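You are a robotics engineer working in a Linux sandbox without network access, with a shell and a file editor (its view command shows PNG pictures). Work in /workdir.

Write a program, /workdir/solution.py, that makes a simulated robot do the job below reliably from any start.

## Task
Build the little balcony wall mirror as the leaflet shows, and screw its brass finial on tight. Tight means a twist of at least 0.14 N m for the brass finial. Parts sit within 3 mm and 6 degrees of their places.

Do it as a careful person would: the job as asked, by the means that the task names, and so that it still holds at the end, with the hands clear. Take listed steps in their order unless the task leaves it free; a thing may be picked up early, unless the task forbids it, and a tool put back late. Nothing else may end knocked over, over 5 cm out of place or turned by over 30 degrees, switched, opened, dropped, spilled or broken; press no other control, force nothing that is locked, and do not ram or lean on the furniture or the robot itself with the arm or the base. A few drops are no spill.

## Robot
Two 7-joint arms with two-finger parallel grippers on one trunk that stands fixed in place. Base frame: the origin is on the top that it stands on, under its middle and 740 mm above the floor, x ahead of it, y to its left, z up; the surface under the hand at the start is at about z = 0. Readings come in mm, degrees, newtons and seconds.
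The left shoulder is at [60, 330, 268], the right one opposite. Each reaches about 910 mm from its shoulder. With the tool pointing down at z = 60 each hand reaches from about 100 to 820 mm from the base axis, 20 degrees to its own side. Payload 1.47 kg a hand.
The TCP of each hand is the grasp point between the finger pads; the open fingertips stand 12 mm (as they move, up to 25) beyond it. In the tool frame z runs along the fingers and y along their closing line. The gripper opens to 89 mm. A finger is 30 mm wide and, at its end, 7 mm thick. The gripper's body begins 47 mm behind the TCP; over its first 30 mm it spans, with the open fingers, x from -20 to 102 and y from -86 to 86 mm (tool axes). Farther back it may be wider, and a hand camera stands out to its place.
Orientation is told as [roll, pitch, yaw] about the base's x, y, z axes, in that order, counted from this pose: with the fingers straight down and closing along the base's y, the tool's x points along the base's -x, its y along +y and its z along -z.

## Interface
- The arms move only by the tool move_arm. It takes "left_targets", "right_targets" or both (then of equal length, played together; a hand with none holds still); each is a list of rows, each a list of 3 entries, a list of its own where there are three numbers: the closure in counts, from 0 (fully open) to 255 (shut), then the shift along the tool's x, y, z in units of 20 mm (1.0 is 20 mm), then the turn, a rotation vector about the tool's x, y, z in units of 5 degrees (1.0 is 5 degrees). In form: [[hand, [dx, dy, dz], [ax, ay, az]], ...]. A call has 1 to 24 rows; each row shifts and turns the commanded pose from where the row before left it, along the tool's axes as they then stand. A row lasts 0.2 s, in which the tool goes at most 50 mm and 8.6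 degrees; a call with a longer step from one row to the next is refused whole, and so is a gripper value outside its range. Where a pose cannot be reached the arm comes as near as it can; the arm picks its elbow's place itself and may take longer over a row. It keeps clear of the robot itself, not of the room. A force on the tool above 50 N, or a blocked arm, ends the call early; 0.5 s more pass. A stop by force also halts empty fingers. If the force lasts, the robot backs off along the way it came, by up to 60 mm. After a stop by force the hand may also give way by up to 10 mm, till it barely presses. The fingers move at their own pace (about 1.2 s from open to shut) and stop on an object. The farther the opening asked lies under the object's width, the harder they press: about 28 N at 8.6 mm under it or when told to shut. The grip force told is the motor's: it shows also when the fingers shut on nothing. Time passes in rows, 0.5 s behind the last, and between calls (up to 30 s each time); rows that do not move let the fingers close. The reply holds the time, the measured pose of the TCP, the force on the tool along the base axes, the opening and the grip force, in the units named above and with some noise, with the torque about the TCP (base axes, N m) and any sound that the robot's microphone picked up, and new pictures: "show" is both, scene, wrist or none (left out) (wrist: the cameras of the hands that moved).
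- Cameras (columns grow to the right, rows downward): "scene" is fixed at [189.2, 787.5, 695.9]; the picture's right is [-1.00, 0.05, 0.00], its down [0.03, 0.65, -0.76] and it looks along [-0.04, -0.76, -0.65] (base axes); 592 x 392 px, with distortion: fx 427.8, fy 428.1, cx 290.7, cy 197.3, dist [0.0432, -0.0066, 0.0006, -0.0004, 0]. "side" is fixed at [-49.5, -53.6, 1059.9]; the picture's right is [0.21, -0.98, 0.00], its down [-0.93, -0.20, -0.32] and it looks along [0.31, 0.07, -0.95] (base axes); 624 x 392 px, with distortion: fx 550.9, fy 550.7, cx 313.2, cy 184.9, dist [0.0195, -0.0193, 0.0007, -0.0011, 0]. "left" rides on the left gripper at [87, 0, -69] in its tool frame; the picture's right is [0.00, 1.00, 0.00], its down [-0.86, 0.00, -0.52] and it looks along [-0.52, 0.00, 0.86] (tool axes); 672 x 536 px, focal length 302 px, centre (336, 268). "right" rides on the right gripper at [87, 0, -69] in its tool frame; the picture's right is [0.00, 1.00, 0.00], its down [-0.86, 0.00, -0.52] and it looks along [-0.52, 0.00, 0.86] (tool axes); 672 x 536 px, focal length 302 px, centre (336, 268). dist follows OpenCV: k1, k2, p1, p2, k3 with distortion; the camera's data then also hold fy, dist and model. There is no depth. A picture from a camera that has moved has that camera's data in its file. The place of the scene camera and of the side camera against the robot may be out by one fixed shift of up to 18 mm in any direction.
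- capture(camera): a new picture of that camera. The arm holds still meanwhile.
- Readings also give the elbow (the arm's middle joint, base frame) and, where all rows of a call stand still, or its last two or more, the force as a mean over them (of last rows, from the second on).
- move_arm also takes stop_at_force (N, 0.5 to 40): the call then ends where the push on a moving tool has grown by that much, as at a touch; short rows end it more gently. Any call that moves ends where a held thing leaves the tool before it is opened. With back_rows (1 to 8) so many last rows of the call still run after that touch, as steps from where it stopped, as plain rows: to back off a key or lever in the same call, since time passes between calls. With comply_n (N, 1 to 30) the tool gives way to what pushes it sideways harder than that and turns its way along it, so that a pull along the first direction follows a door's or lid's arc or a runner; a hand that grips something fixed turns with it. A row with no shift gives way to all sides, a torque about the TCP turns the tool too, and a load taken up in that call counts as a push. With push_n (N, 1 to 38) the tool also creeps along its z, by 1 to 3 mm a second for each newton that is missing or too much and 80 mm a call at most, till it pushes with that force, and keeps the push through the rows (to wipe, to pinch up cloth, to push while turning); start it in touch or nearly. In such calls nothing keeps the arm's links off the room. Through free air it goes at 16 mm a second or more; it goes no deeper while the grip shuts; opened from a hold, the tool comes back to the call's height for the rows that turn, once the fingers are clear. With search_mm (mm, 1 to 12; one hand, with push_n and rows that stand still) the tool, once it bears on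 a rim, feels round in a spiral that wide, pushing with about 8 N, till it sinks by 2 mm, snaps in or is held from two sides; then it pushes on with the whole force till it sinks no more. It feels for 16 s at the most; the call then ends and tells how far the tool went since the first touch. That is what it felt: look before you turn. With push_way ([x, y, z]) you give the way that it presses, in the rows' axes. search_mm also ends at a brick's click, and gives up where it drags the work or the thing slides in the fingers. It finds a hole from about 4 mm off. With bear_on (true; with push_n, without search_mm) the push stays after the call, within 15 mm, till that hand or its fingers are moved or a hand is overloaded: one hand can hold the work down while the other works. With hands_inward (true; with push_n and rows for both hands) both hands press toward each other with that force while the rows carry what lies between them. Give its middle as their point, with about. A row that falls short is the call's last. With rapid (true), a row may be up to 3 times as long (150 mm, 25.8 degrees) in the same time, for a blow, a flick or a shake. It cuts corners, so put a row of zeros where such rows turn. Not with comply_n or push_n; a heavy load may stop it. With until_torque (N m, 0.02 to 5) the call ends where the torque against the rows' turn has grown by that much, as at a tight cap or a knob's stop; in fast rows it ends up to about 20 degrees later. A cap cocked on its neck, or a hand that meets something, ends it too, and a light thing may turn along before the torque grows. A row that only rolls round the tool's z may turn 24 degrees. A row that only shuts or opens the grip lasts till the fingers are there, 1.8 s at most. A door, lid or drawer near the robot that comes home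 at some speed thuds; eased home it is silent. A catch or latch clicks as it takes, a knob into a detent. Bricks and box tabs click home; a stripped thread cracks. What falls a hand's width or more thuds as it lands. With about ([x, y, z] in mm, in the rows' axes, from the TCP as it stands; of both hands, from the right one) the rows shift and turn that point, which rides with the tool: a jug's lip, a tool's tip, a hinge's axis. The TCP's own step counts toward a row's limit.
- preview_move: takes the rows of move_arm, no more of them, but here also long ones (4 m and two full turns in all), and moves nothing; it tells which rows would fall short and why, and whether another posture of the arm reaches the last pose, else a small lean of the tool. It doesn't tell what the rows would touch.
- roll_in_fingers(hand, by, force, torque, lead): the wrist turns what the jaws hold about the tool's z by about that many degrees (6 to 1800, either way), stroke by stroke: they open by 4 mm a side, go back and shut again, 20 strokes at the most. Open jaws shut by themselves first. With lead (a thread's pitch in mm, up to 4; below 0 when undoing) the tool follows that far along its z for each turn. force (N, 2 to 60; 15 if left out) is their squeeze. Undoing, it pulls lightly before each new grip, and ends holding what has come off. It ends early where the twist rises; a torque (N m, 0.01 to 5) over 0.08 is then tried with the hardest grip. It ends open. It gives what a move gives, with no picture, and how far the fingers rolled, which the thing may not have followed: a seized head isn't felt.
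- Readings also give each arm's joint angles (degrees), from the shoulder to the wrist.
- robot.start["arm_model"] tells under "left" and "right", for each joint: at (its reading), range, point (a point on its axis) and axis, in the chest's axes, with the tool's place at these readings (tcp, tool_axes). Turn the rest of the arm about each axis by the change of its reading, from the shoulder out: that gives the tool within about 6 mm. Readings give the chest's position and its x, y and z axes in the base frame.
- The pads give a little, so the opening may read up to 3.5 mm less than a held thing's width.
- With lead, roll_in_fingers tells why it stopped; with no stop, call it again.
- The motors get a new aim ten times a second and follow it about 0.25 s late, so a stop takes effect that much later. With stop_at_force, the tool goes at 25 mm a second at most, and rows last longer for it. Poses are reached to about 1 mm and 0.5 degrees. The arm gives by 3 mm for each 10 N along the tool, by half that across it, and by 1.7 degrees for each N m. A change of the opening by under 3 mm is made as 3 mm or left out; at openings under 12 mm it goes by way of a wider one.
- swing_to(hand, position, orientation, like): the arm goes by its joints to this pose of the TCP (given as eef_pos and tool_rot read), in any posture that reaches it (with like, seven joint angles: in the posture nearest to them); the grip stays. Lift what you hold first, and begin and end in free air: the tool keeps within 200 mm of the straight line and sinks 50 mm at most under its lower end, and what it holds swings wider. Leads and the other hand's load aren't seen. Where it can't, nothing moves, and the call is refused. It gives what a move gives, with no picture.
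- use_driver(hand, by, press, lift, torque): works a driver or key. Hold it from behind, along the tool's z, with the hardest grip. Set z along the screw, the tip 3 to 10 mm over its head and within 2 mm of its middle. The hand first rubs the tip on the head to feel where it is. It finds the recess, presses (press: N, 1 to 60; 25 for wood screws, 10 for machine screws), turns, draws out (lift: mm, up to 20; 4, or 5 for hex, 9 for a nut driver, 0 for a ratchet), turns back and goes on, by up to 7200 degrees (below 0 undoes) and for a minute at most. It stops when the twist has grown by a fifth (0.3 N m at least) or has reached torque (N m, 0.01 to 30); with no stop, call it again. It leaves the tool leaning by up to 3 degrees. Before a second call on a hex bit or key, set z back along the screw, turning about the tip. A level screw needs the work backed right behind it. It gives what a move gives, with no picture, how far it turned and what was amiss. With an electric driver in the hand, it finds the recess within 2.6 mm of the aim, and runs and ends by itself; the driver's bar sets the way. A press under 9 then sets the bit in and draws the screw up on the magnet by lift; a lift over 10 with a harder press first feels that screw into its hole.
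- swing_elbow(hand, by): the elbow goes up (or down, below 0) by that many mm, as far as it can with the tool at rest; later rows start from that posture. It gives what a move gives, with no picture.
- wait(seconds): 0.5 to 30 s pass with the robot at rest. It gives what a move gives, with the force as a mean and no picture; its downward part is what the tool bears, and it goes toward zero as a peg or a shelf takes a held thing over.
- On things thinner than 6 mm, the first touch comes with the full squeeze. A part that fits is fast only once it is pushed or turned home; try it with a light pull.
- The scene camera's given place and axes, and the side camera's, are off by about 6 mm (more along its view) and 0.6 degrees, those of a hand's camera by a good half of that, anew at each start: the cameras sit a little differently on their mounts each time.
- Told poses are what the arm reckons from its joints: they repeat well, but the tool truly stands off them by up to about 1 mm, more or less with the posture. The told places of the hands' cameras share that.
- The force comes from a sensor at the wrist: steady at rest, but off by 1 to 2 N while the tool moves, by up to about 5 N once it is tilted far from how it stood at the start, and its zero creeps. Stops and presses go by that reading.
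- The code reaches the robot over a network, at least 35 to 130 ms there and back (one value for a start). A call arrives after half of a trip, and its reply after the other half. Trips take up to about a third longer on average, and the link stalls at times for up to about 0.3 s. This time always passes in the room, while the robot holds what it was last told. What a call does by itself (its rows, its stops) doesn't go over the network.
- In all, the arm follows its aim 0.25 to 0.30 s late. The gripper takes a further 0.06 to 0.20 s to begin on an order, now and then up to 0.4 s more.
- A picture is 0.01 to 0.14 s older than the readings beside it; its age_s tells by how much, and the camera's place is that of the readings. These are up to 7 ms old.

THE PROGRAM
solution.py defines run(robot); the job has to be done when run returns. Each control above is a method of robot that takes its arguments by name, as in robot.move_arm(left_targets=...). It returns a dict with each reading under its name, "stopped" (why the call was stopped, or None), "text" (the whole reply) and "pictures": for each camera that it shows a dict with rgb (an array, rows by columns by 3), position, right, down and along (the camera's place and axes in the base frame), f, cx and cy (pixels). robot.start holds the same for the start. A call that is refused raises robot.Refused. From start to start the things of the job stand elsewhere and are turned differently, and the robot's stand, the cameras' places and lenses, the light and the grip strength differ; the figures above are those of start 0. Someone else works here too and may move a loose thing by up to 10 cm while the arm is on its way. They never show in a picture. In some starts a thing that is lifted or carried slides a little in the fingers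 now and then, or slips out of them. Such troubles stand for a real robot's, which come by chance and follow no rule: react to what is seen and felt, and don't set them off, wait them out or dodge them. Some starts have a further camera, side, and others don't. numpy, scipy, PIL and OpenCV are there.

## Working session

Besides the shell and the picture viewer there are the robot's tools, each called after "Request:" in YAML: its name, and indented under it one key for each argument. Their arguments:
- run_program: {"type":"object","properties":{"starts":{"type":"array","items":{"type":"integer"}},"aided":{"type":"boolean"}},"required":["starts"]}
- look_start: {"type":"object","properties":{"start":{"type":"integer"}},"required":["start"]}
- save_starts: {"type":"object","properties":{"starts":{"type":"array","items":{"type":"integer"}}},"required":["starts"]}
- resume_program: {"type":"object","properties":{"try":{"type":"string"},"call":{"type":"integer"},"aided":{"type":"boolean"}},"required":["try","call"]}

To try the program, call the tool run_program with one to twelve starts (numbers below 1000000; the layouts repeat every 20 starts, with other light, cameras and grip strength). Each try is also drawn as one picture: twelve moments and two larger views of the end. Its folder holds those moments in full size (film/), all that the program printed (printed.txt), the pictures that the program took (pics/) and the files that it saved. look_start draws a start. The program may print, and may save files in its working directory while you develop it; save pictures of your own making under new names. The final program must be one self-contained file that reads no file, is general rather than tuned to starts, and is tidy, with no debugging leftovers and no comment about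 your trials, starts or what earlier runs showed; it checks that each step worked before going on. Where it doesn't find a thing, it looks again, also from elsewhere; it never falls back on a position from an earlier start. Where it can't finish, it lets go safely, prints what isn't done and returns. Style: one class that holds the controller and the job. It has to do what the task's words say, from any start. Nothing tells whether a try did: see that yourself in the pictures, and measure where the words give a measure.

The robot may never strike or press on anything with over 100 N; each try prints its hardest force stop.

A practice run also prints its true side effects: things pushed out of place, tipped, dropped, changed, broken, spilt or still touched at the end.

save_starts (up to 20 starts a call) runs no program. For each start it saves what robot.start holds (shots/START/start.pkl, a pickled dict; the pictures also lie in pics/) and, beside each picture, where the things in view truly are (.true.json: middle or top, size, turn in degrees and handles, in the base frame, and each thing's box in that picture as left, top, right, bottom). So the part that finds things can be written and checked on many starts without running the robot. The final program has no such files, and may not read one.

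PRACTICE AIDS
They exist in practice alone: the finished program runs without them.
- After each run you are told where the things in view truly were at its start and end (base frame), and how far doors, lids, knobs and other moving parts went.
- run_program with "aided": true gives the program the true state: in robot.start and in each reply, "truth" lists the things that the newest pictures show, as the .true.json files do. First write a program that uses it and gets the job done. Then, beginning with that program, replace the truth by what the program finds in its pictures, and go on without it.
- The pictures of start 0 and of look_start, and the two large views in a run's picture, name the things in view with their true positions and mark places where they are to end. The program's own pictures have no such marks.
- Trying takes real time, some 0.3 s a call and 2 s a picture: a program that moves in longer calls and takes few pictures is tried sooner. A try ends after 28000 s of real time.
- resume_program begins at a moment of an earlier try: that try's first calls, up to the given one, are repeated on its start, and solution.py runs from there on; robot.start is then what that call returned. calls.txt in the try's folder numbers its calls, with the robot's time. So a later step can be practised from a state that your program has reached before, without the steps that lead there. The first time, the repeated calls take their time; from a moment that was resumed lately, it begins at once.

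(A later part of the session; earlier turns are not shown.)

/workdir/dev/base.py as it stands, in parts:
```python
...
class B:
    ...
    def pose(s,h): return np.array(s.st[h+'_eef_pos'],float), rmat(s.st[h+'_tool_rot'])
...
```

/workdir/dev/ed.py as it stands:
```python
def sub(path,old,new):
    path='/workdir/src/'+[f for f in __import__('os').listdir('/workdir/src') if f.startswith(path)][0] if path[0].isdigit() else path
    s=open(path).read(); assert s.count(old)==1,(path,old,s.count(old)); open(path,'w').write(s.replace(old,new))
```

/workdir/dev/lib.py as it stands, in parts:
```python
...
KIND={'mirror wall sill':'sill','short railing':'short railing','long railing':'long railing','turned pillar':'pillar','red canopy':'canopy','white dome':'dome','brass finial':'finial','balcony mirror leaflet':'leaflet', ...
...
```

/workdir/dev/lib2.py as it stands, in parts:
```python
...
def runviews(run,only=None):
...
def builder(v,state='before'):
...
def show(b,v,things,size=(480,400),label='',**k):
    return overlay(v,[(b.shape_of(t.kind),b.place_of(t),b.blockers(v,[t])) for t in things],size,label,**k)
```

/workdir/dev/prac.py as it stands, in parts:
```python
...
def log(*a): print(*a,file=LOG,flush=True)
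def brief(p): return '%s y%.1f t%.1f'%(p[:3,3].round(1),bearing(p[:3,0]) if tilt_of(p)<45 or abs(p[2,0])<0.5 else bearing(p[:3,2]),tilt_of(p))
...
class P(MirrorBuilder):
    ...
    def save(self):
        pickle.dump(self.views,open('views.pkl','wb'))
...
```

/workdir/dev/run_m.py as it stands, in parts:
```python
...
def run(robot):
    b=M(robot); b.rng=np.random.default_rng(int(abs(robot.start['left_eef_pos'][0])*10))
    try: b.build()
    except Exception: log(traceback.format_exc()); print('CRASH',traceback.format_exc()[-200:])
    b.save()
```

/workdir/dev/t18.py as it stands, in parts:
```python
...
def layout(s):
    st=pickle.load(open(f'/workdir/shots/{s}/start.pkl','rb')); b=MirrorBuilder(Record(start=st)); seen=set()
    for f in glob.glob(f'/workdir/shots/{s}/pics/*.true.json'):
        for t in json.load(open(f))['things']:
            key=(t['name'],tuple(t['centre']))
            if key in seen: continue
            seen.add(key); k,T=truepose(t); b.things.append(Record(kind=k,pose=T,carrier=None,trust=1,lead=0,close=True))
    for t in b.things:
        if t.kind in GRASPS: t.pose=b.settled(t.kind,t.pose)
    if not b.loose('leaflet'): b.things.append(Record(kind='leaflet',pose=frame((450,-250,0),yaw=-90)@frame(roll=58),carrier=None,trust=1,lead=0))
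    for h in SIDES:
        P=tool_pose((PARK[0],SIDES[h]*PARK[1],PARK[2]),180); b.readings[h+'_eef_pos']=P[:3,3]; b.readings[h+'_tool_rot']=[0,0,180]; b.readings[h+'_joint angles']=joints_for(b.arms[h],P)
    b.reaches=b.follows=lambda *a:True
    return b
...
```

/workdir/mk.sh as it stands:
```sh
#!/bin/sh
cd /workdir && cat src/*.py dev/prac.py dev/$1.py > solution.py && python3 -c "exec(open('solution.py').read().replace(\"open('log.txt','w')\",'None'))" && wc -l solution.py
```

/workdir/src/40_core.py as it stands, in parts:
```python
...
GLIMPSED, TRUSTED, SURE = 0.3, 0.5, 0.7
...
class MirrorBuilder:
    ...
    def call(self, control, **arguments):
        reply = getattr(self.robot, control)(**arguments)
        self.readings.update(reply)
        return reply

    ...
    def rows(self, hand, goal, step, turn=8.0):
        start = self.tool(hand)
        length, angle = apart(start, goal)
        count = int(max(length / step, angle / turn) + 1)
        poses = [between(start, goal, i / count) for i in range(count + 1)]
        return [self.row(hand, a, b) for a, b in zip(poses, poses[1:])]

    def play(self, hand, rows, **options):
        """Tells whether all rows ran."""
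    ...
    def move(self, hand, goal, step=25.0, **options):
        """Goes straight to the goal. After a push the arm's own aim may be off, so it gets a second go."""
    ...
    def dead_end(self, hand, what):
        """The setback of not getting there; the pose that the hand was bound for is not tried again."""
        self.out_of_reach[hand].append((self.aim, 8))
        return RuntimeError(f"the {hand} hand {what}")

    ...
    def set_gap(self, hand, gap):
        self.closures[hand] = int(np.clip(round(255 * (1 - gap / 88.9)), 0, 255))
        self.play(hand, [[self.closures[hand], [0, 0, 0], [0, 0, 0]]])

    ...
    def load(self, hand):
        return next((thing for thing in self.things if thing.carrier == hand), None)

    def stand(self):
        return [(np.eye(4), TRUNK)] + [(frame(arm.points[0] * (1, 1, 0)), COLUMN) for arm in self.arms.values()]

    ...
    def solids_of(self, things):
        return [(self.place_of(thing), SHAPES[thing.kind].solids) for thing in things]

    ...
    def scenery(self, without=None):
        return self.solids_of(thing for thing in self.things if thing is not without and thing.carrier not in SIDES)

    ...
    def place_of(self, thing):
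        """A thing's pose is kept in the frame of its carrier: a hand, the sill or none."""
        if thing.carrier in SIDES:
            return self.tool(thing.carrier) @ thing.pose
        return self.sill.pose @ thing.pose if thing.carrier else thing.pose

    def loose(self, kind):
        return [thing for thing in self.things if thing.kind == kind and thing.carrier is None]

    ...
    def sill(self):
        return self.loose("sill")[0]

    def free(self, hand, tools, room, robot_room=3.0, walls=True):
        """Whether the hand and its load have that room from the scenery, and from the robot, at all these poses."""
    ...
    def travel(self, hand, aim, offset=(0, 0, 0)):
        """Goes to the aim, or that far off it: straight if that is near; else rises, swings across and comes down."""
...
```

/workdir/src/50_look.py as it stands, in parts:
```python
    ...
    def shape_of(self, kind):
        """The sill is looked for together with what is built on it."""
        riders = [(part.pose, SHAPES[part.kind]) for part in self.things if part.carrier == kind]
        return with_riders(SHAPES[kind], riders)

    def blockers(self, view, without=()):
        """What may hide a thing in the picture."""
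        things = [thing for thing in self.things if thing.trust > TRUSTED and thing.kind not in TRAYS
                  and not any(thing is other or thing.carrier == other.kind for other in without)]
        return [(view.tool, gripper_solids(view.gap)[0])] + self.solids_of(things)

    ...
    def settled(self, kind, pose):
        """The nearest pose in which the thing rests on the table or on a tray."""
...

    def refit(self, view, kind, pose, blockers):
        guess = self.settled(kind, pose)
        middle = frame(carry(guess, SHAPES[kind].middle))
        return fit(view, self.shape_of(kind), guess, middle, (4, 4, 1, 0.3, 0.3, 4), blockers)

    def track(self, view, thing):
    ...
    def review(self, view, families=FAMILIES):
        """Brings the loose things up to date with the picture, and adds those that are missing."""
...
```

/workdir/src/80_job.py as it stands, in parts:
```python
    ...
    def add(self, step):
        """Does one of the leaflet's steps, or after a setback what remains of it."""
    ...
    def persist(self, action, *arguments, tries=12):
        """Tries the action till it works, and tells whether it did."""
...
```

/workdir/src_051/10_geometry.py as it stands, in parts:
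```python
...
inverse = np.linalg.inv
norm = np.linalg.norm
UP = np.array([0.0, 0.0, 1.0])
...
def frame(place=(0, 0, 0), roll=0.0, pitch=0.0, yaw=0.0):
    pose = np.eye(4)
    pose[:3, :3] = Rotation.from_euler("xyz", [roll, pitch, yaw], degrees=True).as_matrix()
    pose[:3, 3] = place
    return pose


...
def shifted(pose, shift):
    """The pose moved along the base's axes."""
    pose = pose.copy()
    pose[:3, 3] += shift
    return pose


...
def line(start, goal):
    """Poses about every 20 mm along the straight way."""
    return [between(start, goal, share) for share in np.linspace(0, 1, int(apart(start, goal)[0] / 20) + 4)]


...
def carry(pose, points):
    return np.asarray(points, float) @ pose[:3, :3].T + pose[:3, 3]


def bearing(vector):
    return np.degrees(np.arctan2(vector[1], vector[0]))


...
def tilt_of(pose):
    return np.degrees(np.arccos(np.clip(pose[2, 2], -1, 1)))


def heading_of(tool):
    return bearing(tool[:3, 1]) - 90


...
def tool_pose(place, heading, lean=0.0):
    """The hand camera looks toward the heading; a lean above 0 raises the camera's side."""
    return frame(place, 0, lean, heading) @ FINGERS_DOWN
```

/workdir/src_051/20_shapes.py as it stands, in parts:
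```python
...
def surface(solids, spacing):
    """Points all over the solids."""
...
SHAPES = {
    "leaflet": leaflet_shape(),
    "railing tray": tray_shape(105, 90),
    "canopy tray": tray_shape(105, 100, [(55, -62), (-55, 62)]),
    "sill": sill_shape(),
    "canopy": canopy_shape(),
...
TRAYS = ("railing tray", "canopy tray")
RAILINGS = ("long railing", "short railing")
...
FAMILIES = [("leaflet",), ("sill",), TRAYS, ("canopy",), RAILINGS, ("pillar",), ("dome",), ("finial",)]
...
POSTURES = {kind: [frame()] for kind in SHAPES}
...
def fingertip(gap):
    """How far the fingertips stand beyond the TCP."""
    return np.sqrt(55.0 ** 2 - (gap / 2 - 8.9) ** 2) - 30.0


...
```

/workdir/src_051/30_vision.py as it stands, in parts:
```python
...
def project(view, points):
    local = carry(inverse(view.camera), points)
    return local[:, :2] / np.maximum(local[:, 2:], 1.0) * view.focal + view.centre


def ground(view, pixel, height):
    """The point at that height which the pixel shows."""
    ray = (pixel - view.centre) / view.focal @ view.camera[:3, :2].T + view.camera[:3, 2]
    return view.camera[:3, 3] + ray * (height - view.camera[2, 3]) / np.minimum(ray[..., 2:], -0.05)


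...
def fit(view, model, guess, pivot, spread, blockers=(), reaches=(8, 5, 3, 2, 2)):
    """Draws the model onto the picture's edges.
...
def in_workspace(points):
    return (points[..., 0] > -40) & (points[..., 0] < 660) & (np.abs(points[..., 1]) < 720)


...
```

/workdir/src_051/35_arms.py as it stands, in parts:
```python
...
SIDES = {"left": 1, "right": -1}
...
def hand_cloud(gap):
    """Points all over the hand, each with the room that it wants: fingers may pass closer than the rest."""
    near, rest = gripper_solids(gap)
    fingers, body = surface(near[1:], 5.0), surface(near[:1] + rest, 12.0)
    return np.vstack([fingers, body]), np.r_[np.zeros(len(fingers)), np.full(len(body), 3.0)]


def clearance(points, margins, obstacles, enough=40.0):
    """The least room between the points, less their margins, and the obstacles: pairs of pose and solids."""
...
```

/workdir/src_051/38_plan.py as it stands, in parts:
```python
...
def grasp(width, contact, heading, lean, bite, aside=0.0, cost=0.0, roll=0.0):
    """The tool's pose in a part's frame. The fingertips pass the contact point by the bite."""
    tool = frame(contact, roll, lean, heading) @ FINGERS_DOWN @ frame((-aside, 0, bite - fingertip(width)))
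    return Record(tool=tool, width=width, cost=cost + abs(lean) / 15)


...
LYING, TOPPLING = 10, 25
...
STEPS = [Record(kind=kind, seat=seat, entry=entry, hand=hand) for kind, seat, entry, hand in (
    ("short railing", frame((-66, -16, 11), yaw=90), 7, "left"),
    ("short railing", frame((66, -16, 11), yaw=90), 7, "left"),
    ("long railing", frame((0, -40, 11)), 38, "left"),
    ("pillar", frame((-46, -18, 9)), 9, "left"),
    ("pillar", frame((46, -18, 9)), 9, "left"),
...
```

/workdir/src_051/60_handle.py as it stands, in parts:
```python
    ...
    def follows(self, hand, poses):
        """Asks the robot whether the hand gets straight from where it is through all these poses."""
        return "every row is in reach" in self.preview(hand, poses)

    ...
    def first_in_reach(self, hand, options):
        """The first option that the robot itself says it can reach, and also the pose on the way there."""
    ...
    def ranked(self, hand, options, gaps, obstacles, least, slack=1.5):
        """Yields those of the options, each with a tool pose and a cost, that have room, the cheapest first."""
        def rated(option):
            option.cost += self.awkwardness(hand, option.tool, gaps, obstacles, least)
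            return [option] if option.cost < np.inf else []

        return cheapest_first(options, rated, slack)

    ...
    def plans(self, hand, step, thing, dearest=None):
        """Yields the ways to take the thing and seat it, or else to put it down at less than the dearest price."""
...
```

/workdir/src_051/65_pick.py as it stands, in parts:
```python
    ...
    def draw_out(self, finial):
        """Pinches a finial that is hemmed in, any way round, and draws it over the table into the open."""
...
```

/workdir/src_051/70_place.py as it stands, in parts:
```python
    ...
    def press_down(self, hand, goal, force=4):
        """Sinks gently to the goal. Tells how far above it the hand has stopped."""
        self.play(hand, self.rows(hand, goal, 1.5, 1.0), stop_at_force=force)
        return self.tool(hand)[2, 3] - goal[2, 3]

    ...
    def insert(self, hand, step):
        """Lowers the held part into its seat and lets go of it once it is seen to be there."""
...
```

View /workdir/pics/a.png

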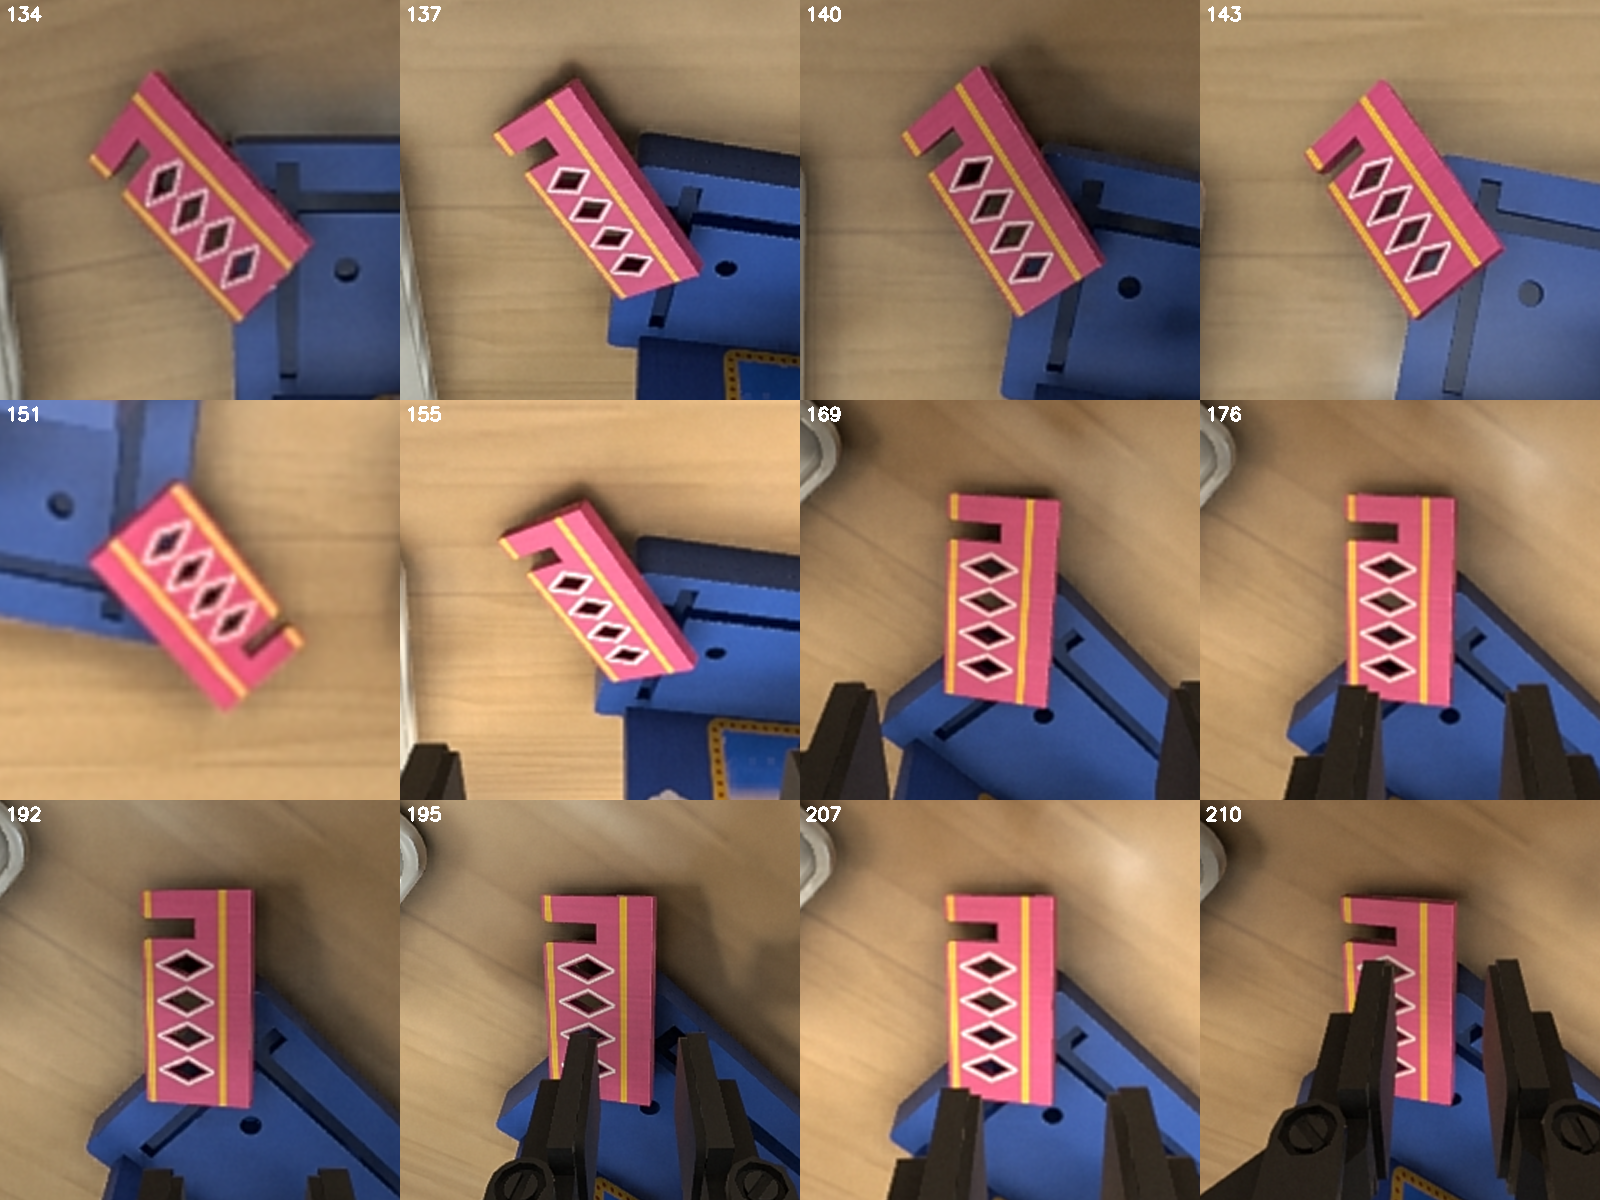

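```bash
cd /workdir; cat > /tmp/e.py <<'E'
import sys; sys.path.insert(0,'dev')
from ed import sub
sub('50','''    def refit(self, view, kind, pose, blockers):
        guess = self.settled(kind, pose)
        middle = frame(carry(guess, SHAPES[kind].middle))
        return fit(view, self.shape_of(kind), guess, middle, (4, 4, 1, 0.3, 0.3, 4), blockers)
''','''    def leaning_fits(self, view, kind, pose, blockers):
        """Yields the fits, from this pose and from slanted ones, in which the part leans on something."""
        model, rest = SHAPES[kind], self.settled(kind, pose)
        middle, floor = carry(rest, model.middle), carry(rest, model.points)[:, 2].min()
        props = self.stand() + self.solids_of(thing for thing in self.things if thing.carrier == "sill"
                                              or (thing.carrier is None and thing.kind != kind))
        guesses = [pose]
        for way in range(0, 360, 60) if clearance(carry(rest, model.points), 0.0, props) < 25 else ():
            slanted = frame(middle, 0, 25, way) @ inverse(frame(middle, yaw=way)) @ rest
            height = middle[2] + floor - carry(slanted, model.points)[:, 2].min()
            guesses.append(shifted(slanted, ground(view, project(view, [middle])[0], height) - middle))
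        for guess in guesses:
            result = fit(view, model, guess, frame(carry(guess, model.middle)), (6, 6, 6, 10, 10, 6), blockers,
                         (10, 8, 5, 3, 2, 2))
            points = carry(result.pose, model.points)
            if -3 < clearance(points, 0.0, props) < 6 and points[:, 2].min() > -3:
                yield result

    def refit(self, view, kind, pose, blockers):
        """Fits the thing as it would rest near the pose. One that was dropped may lean, if that fits plainly better."""
        guess = self.settled(kind, pose)
        middle = frame(carry(guess, SHAPES[kind].middle))
        level = fit(view, self.shape_of(kind), guess, middle, (4, 4, 1, 0.3, 0.3, 4), blockers)
        leaning = self.leaning_fits(view, kind, pose, blockers) if kind in self.dropped and level.match < 0.8 else ()
        return max((result for result in leaning if result.match > max(SURE, level.match + 0.15)),
                   key=lambda result: result.hits, default=level)
''')
E
python /tmp/e.py
cat > dev/t81.py <<'E'
exec(open('/workdir/dev/lib2.py').read())
V=runviews(sys.argv[1]); kind=sys.argv[2]; first=int(sys.argv[3]); keep=len(sys.argv)>4
name={v:k for k,v in KIND.items()}[kind] if 'KIND' in globals() else {'pillar':'turned pillar','finial':'brass finial','dome':'white dome','canopy':'red canopy'}.get(kind,kind)
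ims=[]; b=None
for n,v in V.items():
    if n<first: continue
    if b is None or not keep:
        b=builder(v); b.things=[t for t in b.things if t.kind!=kind or t.carrier=='sill']
        b.things=[t for t in b.things if not(t.kind==kind and t.carrier=='sill' and n<150 and t.pose[0,3]>0)]
        for t in b.things: t.close=True
        b.upset.add(kind); b.dropped.add(kind)
    b.readings.update(v.readings)
    t0=time.process_time(); b.review(v,[f for f in FAMILIES if kind in f]); dt=time.process_time()-t0
    tr=[x for x in v.truth if x['name']==name]
    out=[]
    for t in b.loose(kind):
        pts=surface(SHAPES[kind].solids,400.); c=carry(t.pose,(pts.min(0)+pts.max(0))/2); x=min(tr,key=lambda x:norm(c-x['centre']))
        out.append('m%.2f e%s tilt %.0f/%s yaw %.0f/%s'%(t.trust,(c-x['centre']).round(),tilt_of(t.pose),x.get('tilt'),bearing(t.pose[:3,0]),x['yaw']))
    print(n,'%.1fs'%dt,out,['%.2f'%t.trust for t in b.loose('long railing')])
    if b.loose(kind): ims.append(show(b,v,b.loose(kind),(400,400),str(n)))
while len(ims)%5: ims.append(ims[0]*0)
cv2.imwrite('pics/a.png',np.vstack([np.hstack(ims[i:i+5]) for i in range(0,len(ims),5)]))
E
python dev/t81.py 053_start122 'short railing' 133; python dev/t81.py 053_start122 'short railing' 150 keep
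```

```text
count mismatch 45 44
134 7.4s ['m0.85 e[-1.  0. -0.] tilt 104/104 yaw -146/-146.0'] ['0.94']
137 9.2s [] ['0.67']
140 7.6s ['m0.84 e[ 1. -1.  0.] tilt 104/104 yaw -146/-146.0'] ['0.67']
143 7.1s ['m0.77 e[  9. -10.   2.] tilt 0/104 yaw -145/-146.0'] ['1.00']
151 5.9s ['m0.78 e[-1.  0.  4.] tilt 106/104 yaw -146/-146.0'] ['1.00']
155 8.9s ['m0.76 e[ 5. -4.  4.] tilt 104/104 yaw -146/-146.0'] ['0.61']
169 12.7s ['m0.82 e[0. 0. 1.] tilt 105/104 yaw -146/-146.0'] ['0.61']
176 9.4s ['m0.83 e[1. 0. 2.] tilt 105/104 yaw -146/-146.0'] ['0.61']
192 12.7s ['m0.80 e[-0.  1.  1.] tilt 105/104 yaw -146/-146.0'] ['0.63']
195 5.0s ['m0.88 e[-0.  0.  0.] tilt 105/104 yaw -146/-146.0'] ['0.63']
207 12.5s ['m0.83 e[1. 0. 1.] tilt 105/104 yaw -146/-146.0'] ['0.56']
210 5.3s ['m0.83 e[0. 1. 1.] tilt 105/104 yaw -146/-146.0'] ['0.55']
227 12.0s ['m0.81 e[-0.  0.  0.] tilt 105/104 yaw -146/-146.0'] ['0.62']
230 5.0s ['m0.87 e[0. 0. 1.] tilt 105/104 yaw -146/-146.0'] ['0.62']
251 12.7s ['m0.82 e[0. 0. 1.] tilt 105/104 yaw -146/-145.0'] ['0.62']
254 5.2s ['m0.84 e[0. 0. 1.] tilt 104/104 yaw -145/-145.0'] ['0.62']
261 15.6s ['m0.77 e[  9. -10.  21.] tilt 0/104 yaw 35/-145.0'] ['0.58']
264 5.8s ['m0.83 e[0. 0. 1.] tilt 105/104 yaw -145/-145.0'] ['0.58']
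277 15.9s ['m0.84 e[ 1. -0.  1.] tilt 100/99 yaw -137/-137.0'] ['0.58']
count mismatch 45 44
151 5.9s ['m0.78 e[-1.  0.  4.] tilt 106/104 yaw -146/-146.0'] ['1.00']
155 8.7s ['m0.76 e[ 5. -4.  3.] tilt 104/104 yaw -146/-146.0'] ['0.61']
169 12.9s ['m0.82 e[0. 0. 1.] tilt 106/104 yaw -146/-146.0'] ['0.61']
176 10.2s ['m0.83 e[0. 0. 1.] tilt 105/104 yaw -146/-146.0'] ['0.61']
192 13.1s ['m0.80 e[-0.  1.  1.] tilt 105/104 yaw -146/-146.0'] ['0.63']
195 5.8s ['m0.88 e[-0.  0.  0.] tilt 105/104 yaw -146/-146.0'] ['0.63']
207 12.0s ['m0.83 e[0. 0. 1.] tilt 105/104 yaw -146/-146.0'] ['0.56']
210 6.0s ['m0.83 e[0. 0. 1.] tilt 105/104 yaw -146/-146.0'] ['0.56']
227 12.3s ['m0.81 e[-0.  0.  1.] tilt 105/104 yaw -146/-146.0'] ['0.62']
230 5.5s ['m0.87 e[0. 0. 1.] tilt 105/104 yaw -146/-146.0'] ['0.62']
251 12.6s ['m0.82 e[0. 0. 1.] tilt 105/104 yaw -146/-145.0'] ['0.59']
254 6.0s ['m0.84 e[0. 0. 1.] tilt 104/104 yaw -145/-145.0'] ['0.59']
261 15.9s ['m0.84 e[0. 1. 1.] tilt 106/104 yaw -145/-145.0'] ['0.58']
264 6.3s ['m0.83 e[0. 0. 1.] tilt 105/104 yaw -145/-145.0'] ['0.58']
277 15.8s ['m0.84 e[ 1. -0.  1.] tilt 100/99 yaw -137/-137.0'] ['0.60']
```

```bash
cd /workdir; cat > /tmp/e.py <<'E'
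import sys; sys.path.insert(0,'dev')
from ed import sub
sub('40','''        self.dropped = set()
''','''        self.dropped = None
''')
sub('80','''        self.dropped.add(thing.kind)
''','''        self.dropped = thing.kind
''')
sub('80','''        self.steps_done += 1
''','''        self.steps_done, self.dropped = self.steps_done + 1, None
''')
sub('50','if self.dropped.intersection(family) and self.loose("sill"):','if self.dropped in family:')
sub('50','if kind in self.dropped and level','if kind == self.dropped and level')
sub('50','''            postures = [shifted(posture, UP * height) for height in heights
                        for posture in (POSTURES[kind] if kind in self.upset else POSTURES[kind][:1])]
''','''            postures = POSTURES[kind] if kind in self.upset else POSTURES[kind][:1]
            if kind == self.dropped:
                postures = postures + [shifted(posture, UP * height) for posture in postures]
''')
sub('50','''        blockers, found, heights = self.blockers(view, sum(map(self.loose, family), [])), [], [0.0]
''','''        blockers, found = self.blockers(view, sum(map(self.loose, family), [])), []
''')
sub('50','''            heights.append(height)
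''','')
sub('40','''    def obstacles(self, hand, without=None):
''','''    def clutter(self, without):
        """The stand and the things on the table, but for the floors of the trays."""
        floors = [SHAPES[kind].solids[0] for kind in TRAYS]
        return [(pose, [box for box in solids if not any(box is floor for floor in floors)])
                for pose, solids in self.scenery(without) + self.stand()]

    def obstacles(self, hand, without=None):
''')
sub('60','''        floors = [SHAPES[kind].solids[0] for kind in TRAYS]
        boxes = [(inverse(pose), box) for pose, solids in self.scenery(thing) + self.stand() for box in solids
                 if not any(box is floor for floor in floors)]
''','''        boxes = [(inverse(pose), box) for pose, solids in self.clutter(thing) for box in solids]
''')
sub('60','''                       for tool in tools if abs(tool[2, 1]) < 0.1 and tool[2, 2] < -0.4]
''','''                       for tool in tools if abs(tool[2, 1]) < slant and tool[2, 2] < -0.4]
''')
sub('60','''        obstacles, own = self.obstacles(hand, thing), self.solids_of([thing])
''','''        obstacles, own = self.obstacles(hand, thing), self.solids_of([thing])
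        slant = 0.5 if SHAPES[thing.kind].period else 0.1
''')
sub('60','''    def choose(self, step, thing):
''','''    def drags(self, hand, railing):
        """Yields the ways to set the shut fingers on the railing and drag it to where it has room."""
        model, clutter, obstacles = SHAPES[railing.kind], self.clutter(railing), self.obstacles(hand, railing)
        middle, body, options = carry(railing.pose, model.middle), carry(railing.pose, model.points), []
        for way, length in itertools.product(range(0, 360, 15), (60, 95)):
            shift = carry(frame(yaw=way), (length, 0, 0))
            flat = self.settled(railing.kind, shifted(railing.pose, shift))
            room = clearance(carry(flat, model.points), 0.0, clutter, 50)
            if room > 5 and in_workspace(flat[:3, 3] - (80, 0, 0)) and all(
                    clearance(body + 3 * UP + share * shift, 0.0, clutter, 1) > 0 for share in np.linspace(0.1, 1, 10)):
                for heading in range(0, 360, 30):
                    tool = tool_pose(middle + UP * (fingertip(0) + 4), heading)
                    options.append(Record(tool=tool, via=shifted(tool, shift),
                                          cost=length / 30 - room / 8 + 5 * abs(tool[:3, 0] @ railing.pose[:3, 1])))
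        points, margins = hand_cloud(0)
        return (option for option in self.ranked(hand, options, (0,), obstacles, 0.7) if all(
            clearance(carry(pose, points), margins, obstacles, 2) > 1 for pose in line(option.via, option.tool)))

    def choose(self, step, thing):
''')
sub('60','''                self.draw_out(thing)
''','''                self.draw_out(thing)
            elif step.kind in RAILINGS and tilt_of(thing.pose) > 45:
                self.drag_out(thing)
''')
sub('65','''    def fit_hold(self''','''    def drag_out(self, railing):
        """Drags a railing that leans on something, or lies hemmed in, into the open."""
        for hand in sorted(SIDES, key=lambda hand: -SIDES[hand] * railing.pose[1, 3]):
            plan = self.first_in_reach(hand, self.drags(hand, railing))
            if plan:
                self.set_gap(hand, 0)
                self.travel(hand, plan.tool, UP * 110)
                self.move(hand, shifted(plan.tool, UP * 20))
                if self.press_down(hand, shifted(plan.tool, -8 * UP), 3) > 1:
                    goal = shifted(self.tool(hand), (plan.via - plan.tool)[:3, 3])
                    self.play(hand, self.rows(hand, goal, 2.0), push_n=6)
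                return self.move(hand, shifted(self.tool(hand), UP * 60))
        return None

    def fit_hold(self''')
E
python /tmp/e.py; sed -i 's/b.dropped.add(kind)/b.dropped=kind/' dev/t81.py
cat > dev/t82.py <<'E'
exec(open('/workdir/dev/lib2.py').read())
V=runviews('053_start122'); kind='short railing'
for n in (210,277):
    v=V[n]; b=builder(v); b.things=[t for t in b.things if t.kind!=kind or t.carrier=='sill']
    for t in b.things: t.close=True
    b.upset.add(kind); b.dropped=kind; b.table_end=-700; b.steps_done=1
    b.review(v,[RAILINGS]); t=b.loose(kind)[0]; print(n,t.pose.round(2))
    for h in SIDES:
        for d in (None,TOPPLING):
            t0=time.process_time(); p=next(b.plans(h,STEPS[1],t,d),None); print(h,d,'%.1fs'%(time.process_time()-t0),p and (p.cost,p.grasp.tool[:3,3],p.tool[2,:3]))
        t0=time.process_time(); p=next(b.drags(h,t),None); print(h,'drag','%.1fs'%(time.process_time()-t0),p and (p.cost,p.tool[:3,3],(p.via-p.tool)[:3,3],heading_of(p.tool)))
E
python dev/t82.py
```

```text
count mismatch 45 44
210 [[ -0.8    0.06  -0.6  314.52]
 [ -0.54   0.37   0.76 162.13]
 [  0.27   0.93  -0.26  22.56]
 [  0.     0.     0.     1.  ]]
left None 0.0s None
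left 25 0.2s (np.float64(29.84362448346004), array([31.  , 24.06, 19.  ]), array([ 0.27, -0.26, -0.93]))
left drag 0.2s (np.float64(0.7973678217609868), array([303.14, 176.51,  45.86]), array([91.76, 24.59,  0.  ]), np.float64(-180.0))
right None 0.0s None
right 25 0.2s (np.float64(33.13115938946297), array([31.  , 24.06, 19.  ]), array([ 0.27, -0.26, -0.93]))
right drag 0.2s (np.float64(0.6019705337178971), array([303.14, 176.51,  45.86]), array([91.76, 24.59,  0.  ]), np.float64(-180.0))
277 [[ -0.72   0.04  -0.7  303.92]
 [ -0.66   0.27   0.7  181.69]
 [  0.21   0.96  -0.17  18.31]
 [  0.     0.     0.     1.  ]]
left None 0.0s None
left 25 0.1s None
left drag 0.1s (np.float64(-0.24989650249964201), array([290.68, 194.94,  43.4 ]), array([91.76, 24.59,  0.  ]), np.float64(0.0))
right None 0.0s None
right 25 0.1s None
right drag 0.1s (np.float64(-0.5790310552499665), array([290.68, 194.94,  43.4 ]), array([91.76, 24.59,  0.  ]), np.float64(-180.0))
```

```bash
cd /workdir; python - <<'E'
import pickle
modes={0:[0,1,2,2],4:[1,1,2,2],5:[0,0,2,2],6:[3,4,4],9:[3,3,4],10:[6,6,7],11:[6,7,7],15:[5,6]}
T={tuple(round(x) for x in pickle.load(open(f'shots/{s}/start.pkl','rb'))['left_eef_pos']):(s,m) for s,m in modes.items()}
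open('dev/run_d.py','w').write('MODES=%r\n'%T+'''
class Enough(Exception): pass
class D(P):
    lining=False
    def line_up(self,hand,step):
        self.lining=True
        try: return super().line_up(hand,step)
        finally: self.lining=False
    def travel(self,hand,aim,offset=(0,0,0)):
        if self.readings['time']>self.limit: raise Enough()
        super().travel(hand,aim,offset)
        t=self.load(hand)
        if self.lining and t and self.steps_done in self.drops:
            self.drops.remove(self.steps_done)
            d=np.r_[self.rng.uniform(-45,45,2),self.rng.uniform(0,30)]
            goal=shifted(self.tool(hand),d)
            if self.free(hand,line(self.tool(hand),goal),8) and self.follows(hand,[goal]): self.move(hand,goal)
            log('FORCED DROP',t.kind,'#%d'%self.n,(inverse(self.sill.pose)@self.place_of(t))[:3,3].round())
            self.set_gap(hand,t.width+14); self.set_gap(hand,0); self.call('wait',seconds=1.0)
            raise self.dead_end(hand,'is stopped on its way') if 0 else RuntimeError('forced')
    def drag_out(self,r):
        log('DRAG #%d'%self.n,brief(r.pose)); super().drag_out(r); log('DRAGGED #%d'%self.n)
    def fasten(self,*a): raise Enough()
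def run(robot):
    b=D(robot); key=min(MODES,key=lambda k:norm(np.subtract(k,robot.start['left_eef_pos']))); s,b.drops=MODES[key]; b.drops=list(b.drops); last=max(b.drops)
    b.rng=np.random.default_rng(s); b.limit=850
    try:
        for h in ('right','left'): b.persist(b.survey,h,tries=3)
        for st in STEPS[:last+1]:
            if not b.persist(b.add,st,tries=9): break
    except Enough: pass
    except Exception: log(traceback.format_exc()); print('CRASH',traceback.format_exc()[-300:])
    print('steps done',b.steps_done,'of',last+1,'drops left',b.drops)
    b.save()
''')
print(T)
E
./mk.sh run_d
```

```text
{(412, 210, 298): (0, [0, 1, 2, 2]), (429, 174, 274): (4, [1, 1, 2, 2]), (409, 217, 310): (5, [0, 0, 2, 2]), (414, 439, 342): (6, [3, 4, 4]), (386, 330, 314): (9, [3, 3, 4]), (338, 196, 341): (10, [6, 6, 7]), (378, 267, 336): (11, [6, 7, 7]), (364, 146, 344): (15, [5, 6])}
2190 solution.py
```

Request:
run_program:
  starts: [0,4,5,6,9,10,11,15]
  aided: true

```text
start 0: the program ran to its end; ended at 470 s after 441 calls; force stops 0; side effects: none; picture: runs/054_start0/film.png
truly, at the start (base frame, mm): mirror wall sill middle [303.0, 4.0, 88.0], turned 111.0 degrees; short railing middle [266.0, 381.0, 24.0], turned -91.0 degrees; short railing middle [264.0, 285.0, 24.0], turned -91.0 degrees; long railing middle [325.0, 332.0, 24.0], turned -91.0 degrees; turned pillar middle [213.0, 375.0, 66.0], turned -91.0 degrees; turned pillar middle [211.0, 295.0, 66.0], turned -91.0 degrees; red canopy middle [356.0, -262.0, 16.0], turned -91.0 degrees; white dome middle [247.0, -237.0, 19.0], turned 76.0 degrees; brass finial middle [101.0, -181.0, 10.0], turned -151.0 degrees; balcony mirror leaflet middle [589.0, -231.0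, 133.0], turned -95.0 degrees; canopy tray middle [317.0, -262.0, 7.0], turned -91.0 degrees; railing tray middle [270.0, 333.0, 8.0], turned -91.0 degrees
truly, at the end (base frame, mm): mirror wall sill middle [303.0, 4.0, 88.0], turned 112.0 degrees; short railing middle [333.0, -55.0, 30.0], turned -158.0 degrees; short railing middle [382.0, -3.0, 14.0], turned -169.0 degrees; long railing middle [325.0, 332.0, 24.0], turned -91.0 degrees; turned pillar middle [213.0, 375.0, 66.0], turned -91.0 degrees; turned pillar middle [211.0, 295.0, 66.0], turned -91.0 degrees; red canopy middle [356.0, -262.0, 16.0], turned -91.0 degrees; white dome middle [247.0, -237.0, 19.0], turned 76.0 degrees; brass finial middle [101.0, -181.0, 10.0], turned -151.0 degrees; balcony mirror leaflet middle [589.0, -231.0, 133.0], turned -95.0 degrees; canopy tray middle [317.0, -262.0, 7.0], turned -91.0 degrees; railing tray middle [270.0, 333.0, 8.0], turned -91.0 degrees
Setback: forced.
Setback: the short railing is not in its seat.
Setback: the right hand is stopped on its way.
Setback: the fingers missed the short railing.
Setback: the fingers missed the short railing.
Setback: the fingers missed the short railing.
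Setback: the left hand is stopped on its way.
Setback: the right hand is stopped on its way.
Setback: the left hand is stopped on its way.
Setback: the fingers missed the short railing.
Setback: the fingers missed the short railing.
steps done 1 of 3 drops left [1, 2, 2]

start 4: the program ran to its end; ended at 428 s after 300 calls; force stops 0; side effects: none; picture: runs/054_start4/film.png
truly, at the start (base frame, mm): mirror wall sill middle [235.0, 5.0, 88.0], turned -115.0 degrees; short railing middle [310.0, 324.0, 24.0], turned -91.0 degrees; short railing middle [308.0, 228.0, 24.0], turned -91.0 degrees; long railing middle [369.0, 275.0, 24.0], turned -91.0 degrees; turned pillar middle [256.0, 317.0, 66.0], turned -91.0 degrees; turned pillar middle [255.0, 237.0, 66.0], turned -91.0 degrees; red canopy middle [298.0, -227.0, 16.0], turned 7.0 degrees; white dome middle [140.0, -251.0, 14.0], turned -164.0 degrees; brass finial middle [248.0, -305.0, 21.0], turned -90.0 degrees; railing tray middle [314.0, 276.0, 8.0], turned -91.0 degrees; balcony mirror leaflet middle [590.0, -204.0, 133.0], turned -98.0 degrees; canopy tray middle [310.0, -250.0, 7.0], turned -90.0 degrees
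truly, at the end (base frame, mm): mirror wall sill middle [233.0, 6.0, 88.0], turned -115.0 degrees; short railing middle [201.0, -52.0, 30.0], turned -25.0 degrees; short railing middle [256.0, 68.0, 30.0], turned -25.0 degrees; long railing middle [230.0, 14.0, 52.0], turned -123.0 degrees; turned pillar middle [256.0, 317.0, 66.0], turned -91.0 degrees; turned pillar middle [255.0, 237.0, 66.0], turned -91.0 degrees; red canopy middle [298.0, -227.0, 16.0], turned 7.0 degrees; white dome middle [140.0, -251.0, 14.0], turned -164.0 degrees; brass finial middle [248.0, -305.0, 21.0], turned -90.0 degrees; railing tray middle [314.0, 276.0, 8.0], turned -91.0 degrees; canopy tray middle [310.0, -250.0, 7.0], turned -90.0 degrees; balcony mirror leaflet middle [590.0, -204.0, 133.0], turned -98.0 degrees
Setback: forced.
Setback: forced.
Setback: forced.
Setback: the long railing is not in its seat.
Setback: there is no way to take the long railing as it lies.
Setback: there is no way to take the long railing as it lies.
Setback: there is no way to take the long railing as it lies.
Setback: there is no way to take the long railing as it lies.
Setback: there is no way to take the long railing as it lies.
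Setback: there is no way to take the long railing as it lies.
steps done 2 of 3 drops left [1]

start 5: the program ran to its end; ended at 708 s after 577 calls; force stops 0; side effects: none; picture: runs/054_start5/film.png
truly, at the start (base frame, mm): mirror wall sill middle [267.0, 106.0, 88.0], turned -175.0 degrees; short railing middle [270.0, 367.0, 24.0], turned -85.0 degrees; short railing middle [278.0, 271.0, 24.0], turned -85.0 degrees; long railing middle [334.0, 324.0, 24.0], turned -85.0 degrees; turned pillar middle [218.0, 355.0, 66.0], turned -85.0 degrees; turned pillar middle [224.0, 275.0, 66.0], turned -85.0 degrees; red canopy middle [349.0, -250.0, 16.0], turned -90.0 degrees; white dome middle [117.0, -194.0, 14.0], turned -102.0 degrees; brass finial middle [248.0, -305.0, 21.0], turned -90.0 degrees; railing tray middle [279.0, 320.0, 8.0], turned -85.0 degrees; balcony mirror leaflet middle [592.0, -225.0, 133.0], turned -96.0 degrees; canopy tray middle [310.0, -250.0, 7.0], turned -90.0 degrees
truly, at the end (base frame, mm): mirror wall sill middle [267.0, 108.0, 88.0], turned -175.0 degrees; short railing middle [332.0, 119.0, 30.0], turned -85.0 degrees; short railing middle [296.0, 177.0, 15.0], turned -89.0 degrees; long railing middle [334.0, 324.0, 24.0], turned -85.0 degrees; turned pillar middle [218.0, 355.0, 66.0], turned -85.0 degrees; turned pillar middle [224.0, 275.0, 66.0], turned -85.0 degrees; red canopy middle [349.0, -250.0, 16.0], turned -90.0 degrees; white dome middle [117.0, -194.0, 14.0], turned -102.0 degrees; brass finial middle [248.0, -305.0, 21.0], turned -90.0 degrees; railing tray middle [279.0, 320.0, 8.0], turned -85.0 degrees; canopy tray middle [310.0, -250.0, 7.0], turned -90.0 degrees
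Setback: forced.
Setback: the short railing is not in its seat.
Setback: forced.
Setback: the short railing is not in its seat.
Setback: the fingers missed the short railing.
Setback: the fingers missed the short railing.
Setback: the fingers missed the short railing.
Setback: the right hand is stopped on its way.
Setback: the fingers missed the short railing.
Setback: the left hand is stopped on its way.
Setback: the right hand is stopped on its way.
Setback: the left hand is stopped on its way.
Setback: the right hand is stopped on its way.
steps done 1 of 3 drops left [2, 2]

start 6: the program ran to its end; ended at 852 s after 642 calls; force stops 0; side effects: none; picture: runs/054_start6/film.png
truly, at the start (base frame, mm): mirror wall sill middle [233.0, 60.0, 88.0], turned -156.0 degrees; short railing middle [264.0, 485.0, 24.0], turned -90.0 degrees; short railing middle [264.0, 389.0, 24.0], turned -90.0 degrees; long railing middle [324.0, 436.0, 24.0], turned -90.0 degrees; turned pillar middle [211.0, 477.0, 66.0], turned -90.0 degrees; turned pillar middle [211.0, 397.0, 66.0], turned -90.0 degrees; red canopy middle [299.0, -150.0, 16.0], turned -90.0 degrees; white dome middle [204.0, -105.0, 19.0], turned -90.0 degrees; brass finial middle [116.0, -88.0, 10.0], turned -7.0 degrees; balcony mirror leaflet middle [519.0, -133.0, 133.0], turned -89.0 degrees; railing tray middle [269.0, 437.0, 8.0], turned -90.0 degrees; canopy tray middle [260.0, -150.0, 7.0], turned -90.0 degrees
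truly, at the end (base frame, mm): mirror wall sill middle [234.0, 63.0, 88.0], turned -156.0 degrees; short railing middle [171.0, 40.0, 30.0], turned -66.0 degrees; short railing middle [292.0, 94.0, 30.0], turned -66.0 degrees; long railing middle [222.0, 89.0, 30.0], turned -156.0 degrees; turned pillar middle [273.0, 88.0, 68.0], turned 117.0 degrees; turned pillar middle [269.0, 57.0, 75.0], turned -52.0 degrees; red canopy middle [299.0, -150.0, 16.0], turned -90.0 degrees; white dome middle [204.0, -105.0, 19.0], turned -90.0 degrees; brass finial middle [116.0, -88.0, 10.0], turned -7.0 degrees; canopy tray middle [260.0, -150.0, 7.0], turned -90.0 degrees; balcony mirror leaflet middle [519.0, -133.0, 133.0], turned -89.0 degrees
Setback: forced.
Setback: the pillar is not in its seat.
Setback: the pillar is nowhere to be seen.
Setback: the pillar is nowhere to be seen.
Setback: the pillar is nowhere to be seen.
Setback: the pillar is nowhere to be seen.
Setback: the pillar is nowhere to be seen.
Setback: the pillar is nowhere to be seen.
steps done 4 of 5 drops left [4, 4]

start 9: the program ran to its end; ended at 419 s after 319 calls; force stops 0; side effects: none; picture: runs/054_start9/film.png
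truly, at the start (base frame, mm): mirror wall sill middle [258.0, 0.0, 88.0], turned 12.0 degrees; short railing middle [288.0, 469.0, 24.0], turned -80.0 degrees; short railing middle [304.0, 374.0, 24.0], turned -80.0 degrees; long railing middle [355.0, 431.0, 24.0], turned -80.0 degrees; turned pillar middle [237.0, 452.0, 66.0], turned -80.0 degrees; turned pillar middle [250.0, 373.0, 66.0], turned -80.0 degrees; red canopy middle [339.0, -192.0, 16.0], turned -90.0 degrees; white dome middle [228.0, -119.0, 19.0], turned 12.0 degrees; brass finial middle [154.0, -189.0, 10.0], turned 140.0 degrees; balcony mirror leaflet middle [570.0, -166.0, 133.0], turned -102.0 degrees; railing tray middle [301.0, 422.0, 8.0], turned -80.0 degrees; canopy tray middle [300.0, -192.0, 7.0], turned -90.0 degrees
truly, at the end (base frame, mm): mirror wall sill middle [258.0, -3.0, 88.0], turned 12.0 degrees; short railing middle [193.0, -21.0, 30.0], turned 102.0 degrees; short railing middle [323.0, 6.0, 30.0], turned 102.0 degrees; long railing middle [263.0, -31.0, 30.0], turned 12.0 degrees; turned pillar middle [213.0, 6.0, 46.0], turned 91.0 degrees; turned pillar middle [270.0, -108.0, 17.0], turned -13.0 degrees; red canopy middle [339.0, -192.0, 16.0], turned -90.0 degrees; white dome middle [228.0, -119.0, 19.0], turned 12.0 degrees; brass finial middle [154.0, -189.0, 10.0], turned 140.0 degrees; canopy tray middle [300.0, -192.0, 7.0], turned -90.0 degrees; balcony mirror leaflet middle [570.0, -166.0, 133.0], turned -102.0 degrees
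Setback: the left hand is stopped on its way.
Setback: forced.
Setback: forced.
Setback: the pillar is not in its seat.
Setback: there is no way to take the pillar as it lies.
Setback: there is no way to take the pillar as it lies.
Setback: there is no way to take the pillar as it lies.
Setback: there is no way to take the pillar as it lies.
Setback: there is no way to take the pillar as it lies.
Setback: there is no way to take the pillar as it lies.
steps done 3 of 5 drops left [4]

start 10: the program ran to its end; ended at 855 s after 636 calls; force stops 0; side effects: none; picture: runs/054_start10/film.png
truly, at the start (base frame, mm): mirror wall sill middle [251.0, 0.0, 88.0], turned 121.0 degrees; short railing middle [282.0, 384.0, 24.0], turned -79.0 degrees; short railing middle [300.0, 290.0, 24.0], turned -79.0 degrees; long railing middle [350.0, 348.0, 24.0], turned -79.0 degrees; turned pillar middle [231.0, 366.0, 66.0], turned -79.0 degrees; turned pillar middle [247.0, 287.0, 66.0], turned -79.0 degrees; red canopy middle [349.0, -250.0, 16.0], turned -90.0 degrees; white dome middle [254.0, -205.0, 19.0], turned -90.0 degrees; brass finial middle [171.0, -197.0, 10.0], turned -110.0 degrees; balcony mirror leaflet middle [563.0, -248.0, 133.0], turned -84.0 degrees; canopy tray middle [310.0, -250.0, 7.0], turned -90.0 degrees; railing tray middle [296.0, 338.0, 8.0], turned -79.0 degrees
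truly, at the end (base frame, mm): mirror wall sill middle [254.0, 1.0, 88.0], turned 121.0 degrees; short railing middle [225.0, 61.0, 30.0], turned -150.0 degrees; short railing middle [293.0, -53.0, 30.0], turned -149.0 degrees; long railing middle [279.0, 16.0, 30.0], turned -59.0 degrees; turned pillar middle [284.0, -34.0, 68.0], turned -96.0 degrees; turned pillar middle [236.0, 45.0, 68.0], turned -47.0 degrees; red canopy middle [251.0, -1.0, 129.0], turned 122.0 degrees; white dome middle [-59.0, -190.0, 14.0], turned 49.0 degrees; brass finial middle [171.0, -197.0, 10.0], turned -110.0 degrees
Setback: forced.
Setback: forced.
Setback: the dome is nowhere to be seen.
Setback: the dome is nowhere to be seen.
Setback: the dome is nowhere to be seen.
Setback: the dome is nowhere to be seen.
steps done 6 of 8 drops left [7]

start 11: the program ran to its end; ended at 750 s after 665 calls; force stops 0; side effects: none; picture: runs/054_start11/film.png
truly, at the start (base frame, mm): mirror wall sill middle [265.0, 66.0, 88.0], turned -162.0 degrees; short railing middle [287.0, 370.0, 24.0], turned -102.0 degrees; short railing middle [266.0, 277.0, 24.0], turned -102.0 degrees; long railing middle [335.0, 311.0, 24.0], turned -102.0 degrees; turned pillar middle [233.0, 374.0, 66.0], turned -102.0 degrees; turned pillar middle [216.0, 296.0, 66.0], turned -102.0 degrees; red canopy middle [350.0, -204.0, 16.0], turned -90.0 degrees; white dome middle [160.0, -156.0, 14.0], turned 112.0 degrees; brass finial middle [91.0, -161.0, 10.0], turned 42.0 degrees; balcony mirror leaflet middle [572.0, -155.0, 133.0], turned -88.0 degrees; railing tray middle [282.0, 323.0, 8.0], turned -102.0 degrees; canopy tray middle [311.0, -204.0, 7.0], turned -90.0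 degrees
truly, at the end (base frame, mm): mirror wall sill middle [266.0, 70.0, 88.0], turned -162.0 degrees; short railing middle [327.0, 95.0, 30.0], turned -72.0 degrees; short railing middle [201.0, 54.0, 30.0], turned -71.0 degrees; long railing middle [256.0, 97.0, 30.0], turned -162.0 degrees; turned pillar middle [220.0, 62.0, 68.0], turned 0.0 degrees; turned pillar middle [307.0, 91.0, 68.0], turned -53.0 degrees; red canopy middle [267.0, 66.0, 129.0], turned -162.0 degrees; white dome middle [269.0, 59.0, 154.0], turned 85.0 degrees; brass finial middle [269.0, 59.0, 189.0], turned 161.0 degrees; railing tray middle [282.0, 322.0, 8.0], turned -102.0 degrees; canopy tray middle [311.0, -204.0, 7.0], turned -90.0 degrees; balcony mirror leaflet middle [572.0, -155.0, 133.0], turned -88.0 degrees
Setback: the left hand cannot come down to the seat of the short railing.
Setback: the left hand finds no way to the seat of the short railing.
Setback: forced.
Setback: forced.
Setback: forced.
steps done 7 of 8 drops left []

start 15: the program ran to its end; ended at 854 s after 721 calls; force stops 0; side effects: none; picture: runs/054_start15/film.png
truly, at the start (base frame, mm): mirror wall sill middle [351.0, 3.0, 88.0], turned 81.0 degrees; short railing middle [262.0, 346.0, 24.0], turned -80.0 degrees; short railing middle [279.0, 251.0, 24.0], turned -80.0 degrees; long railing middle [330.0, 309.0, 24.0], turned -80.0 degrees; turned pillar middle [212.0, 329.0, 66.0], turned -80.0 degrees; turned pillar middle [226.0, 250.0, 66.0], turned -80.0 degrees; red canopy middle [345.0, -282.0, 16.0], turned -89.0 degrees; white dome middle [240.0, -220.0, 19.0], turned 110.0 degrees; brass finial middle [136.0, -210.0, 10.0], turned 33.0 degrees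; balcony mirror leaflet middle [539.0, -270.0, 133.0], turned -86.0 degrees; canopy tray middle [306.0, -283.0, 7.0], turned -89.0 degrees; railing tray middle [276.0, 300.0, 8.0], turned -80.0 degrees
truly, at the end (base frame, mm): mirror wall sill middle [354.0, 4.0, 88.0], turned 81.0 degrees; short railing middle [348.0, -63.0, 30.0], turned 171.0 degrees; short railing middle [369.0, 68.0, 30.0], turned 171.0 degrees; long railing middle [382.0, -1.0, 30.0], turned 81.0 degrees; turned pillar middle [368.0, 48.0, 68.0], turned -72.0 degrees; turned pillar middle [353.0, -43.0, 68.0], turned -135.0 degrees; red canopy middle [259.0, 68.0, 11.0], turned 78.0 degrees; white dome middle [240.0, -220.0, 19.0], turned 110.0 degrees; brass finial middle [136.0, -210.0, 10.0], turned 33.0 degrees
Setback: forced.
Setback: the canopy is nowhere to be seen.
Setback: the canopy is nowhere to be seen.
Setback: the canopy is nowhere to be seen.
Setback: the canopy is nowhere to be seen.
Setback: the canopy is nowhere to be seen.
Setback: the canopy is nowhere to be seen.
Setback: the canopy is nowhere to be seen.
steps done 5 of 7 drops left [6]
```

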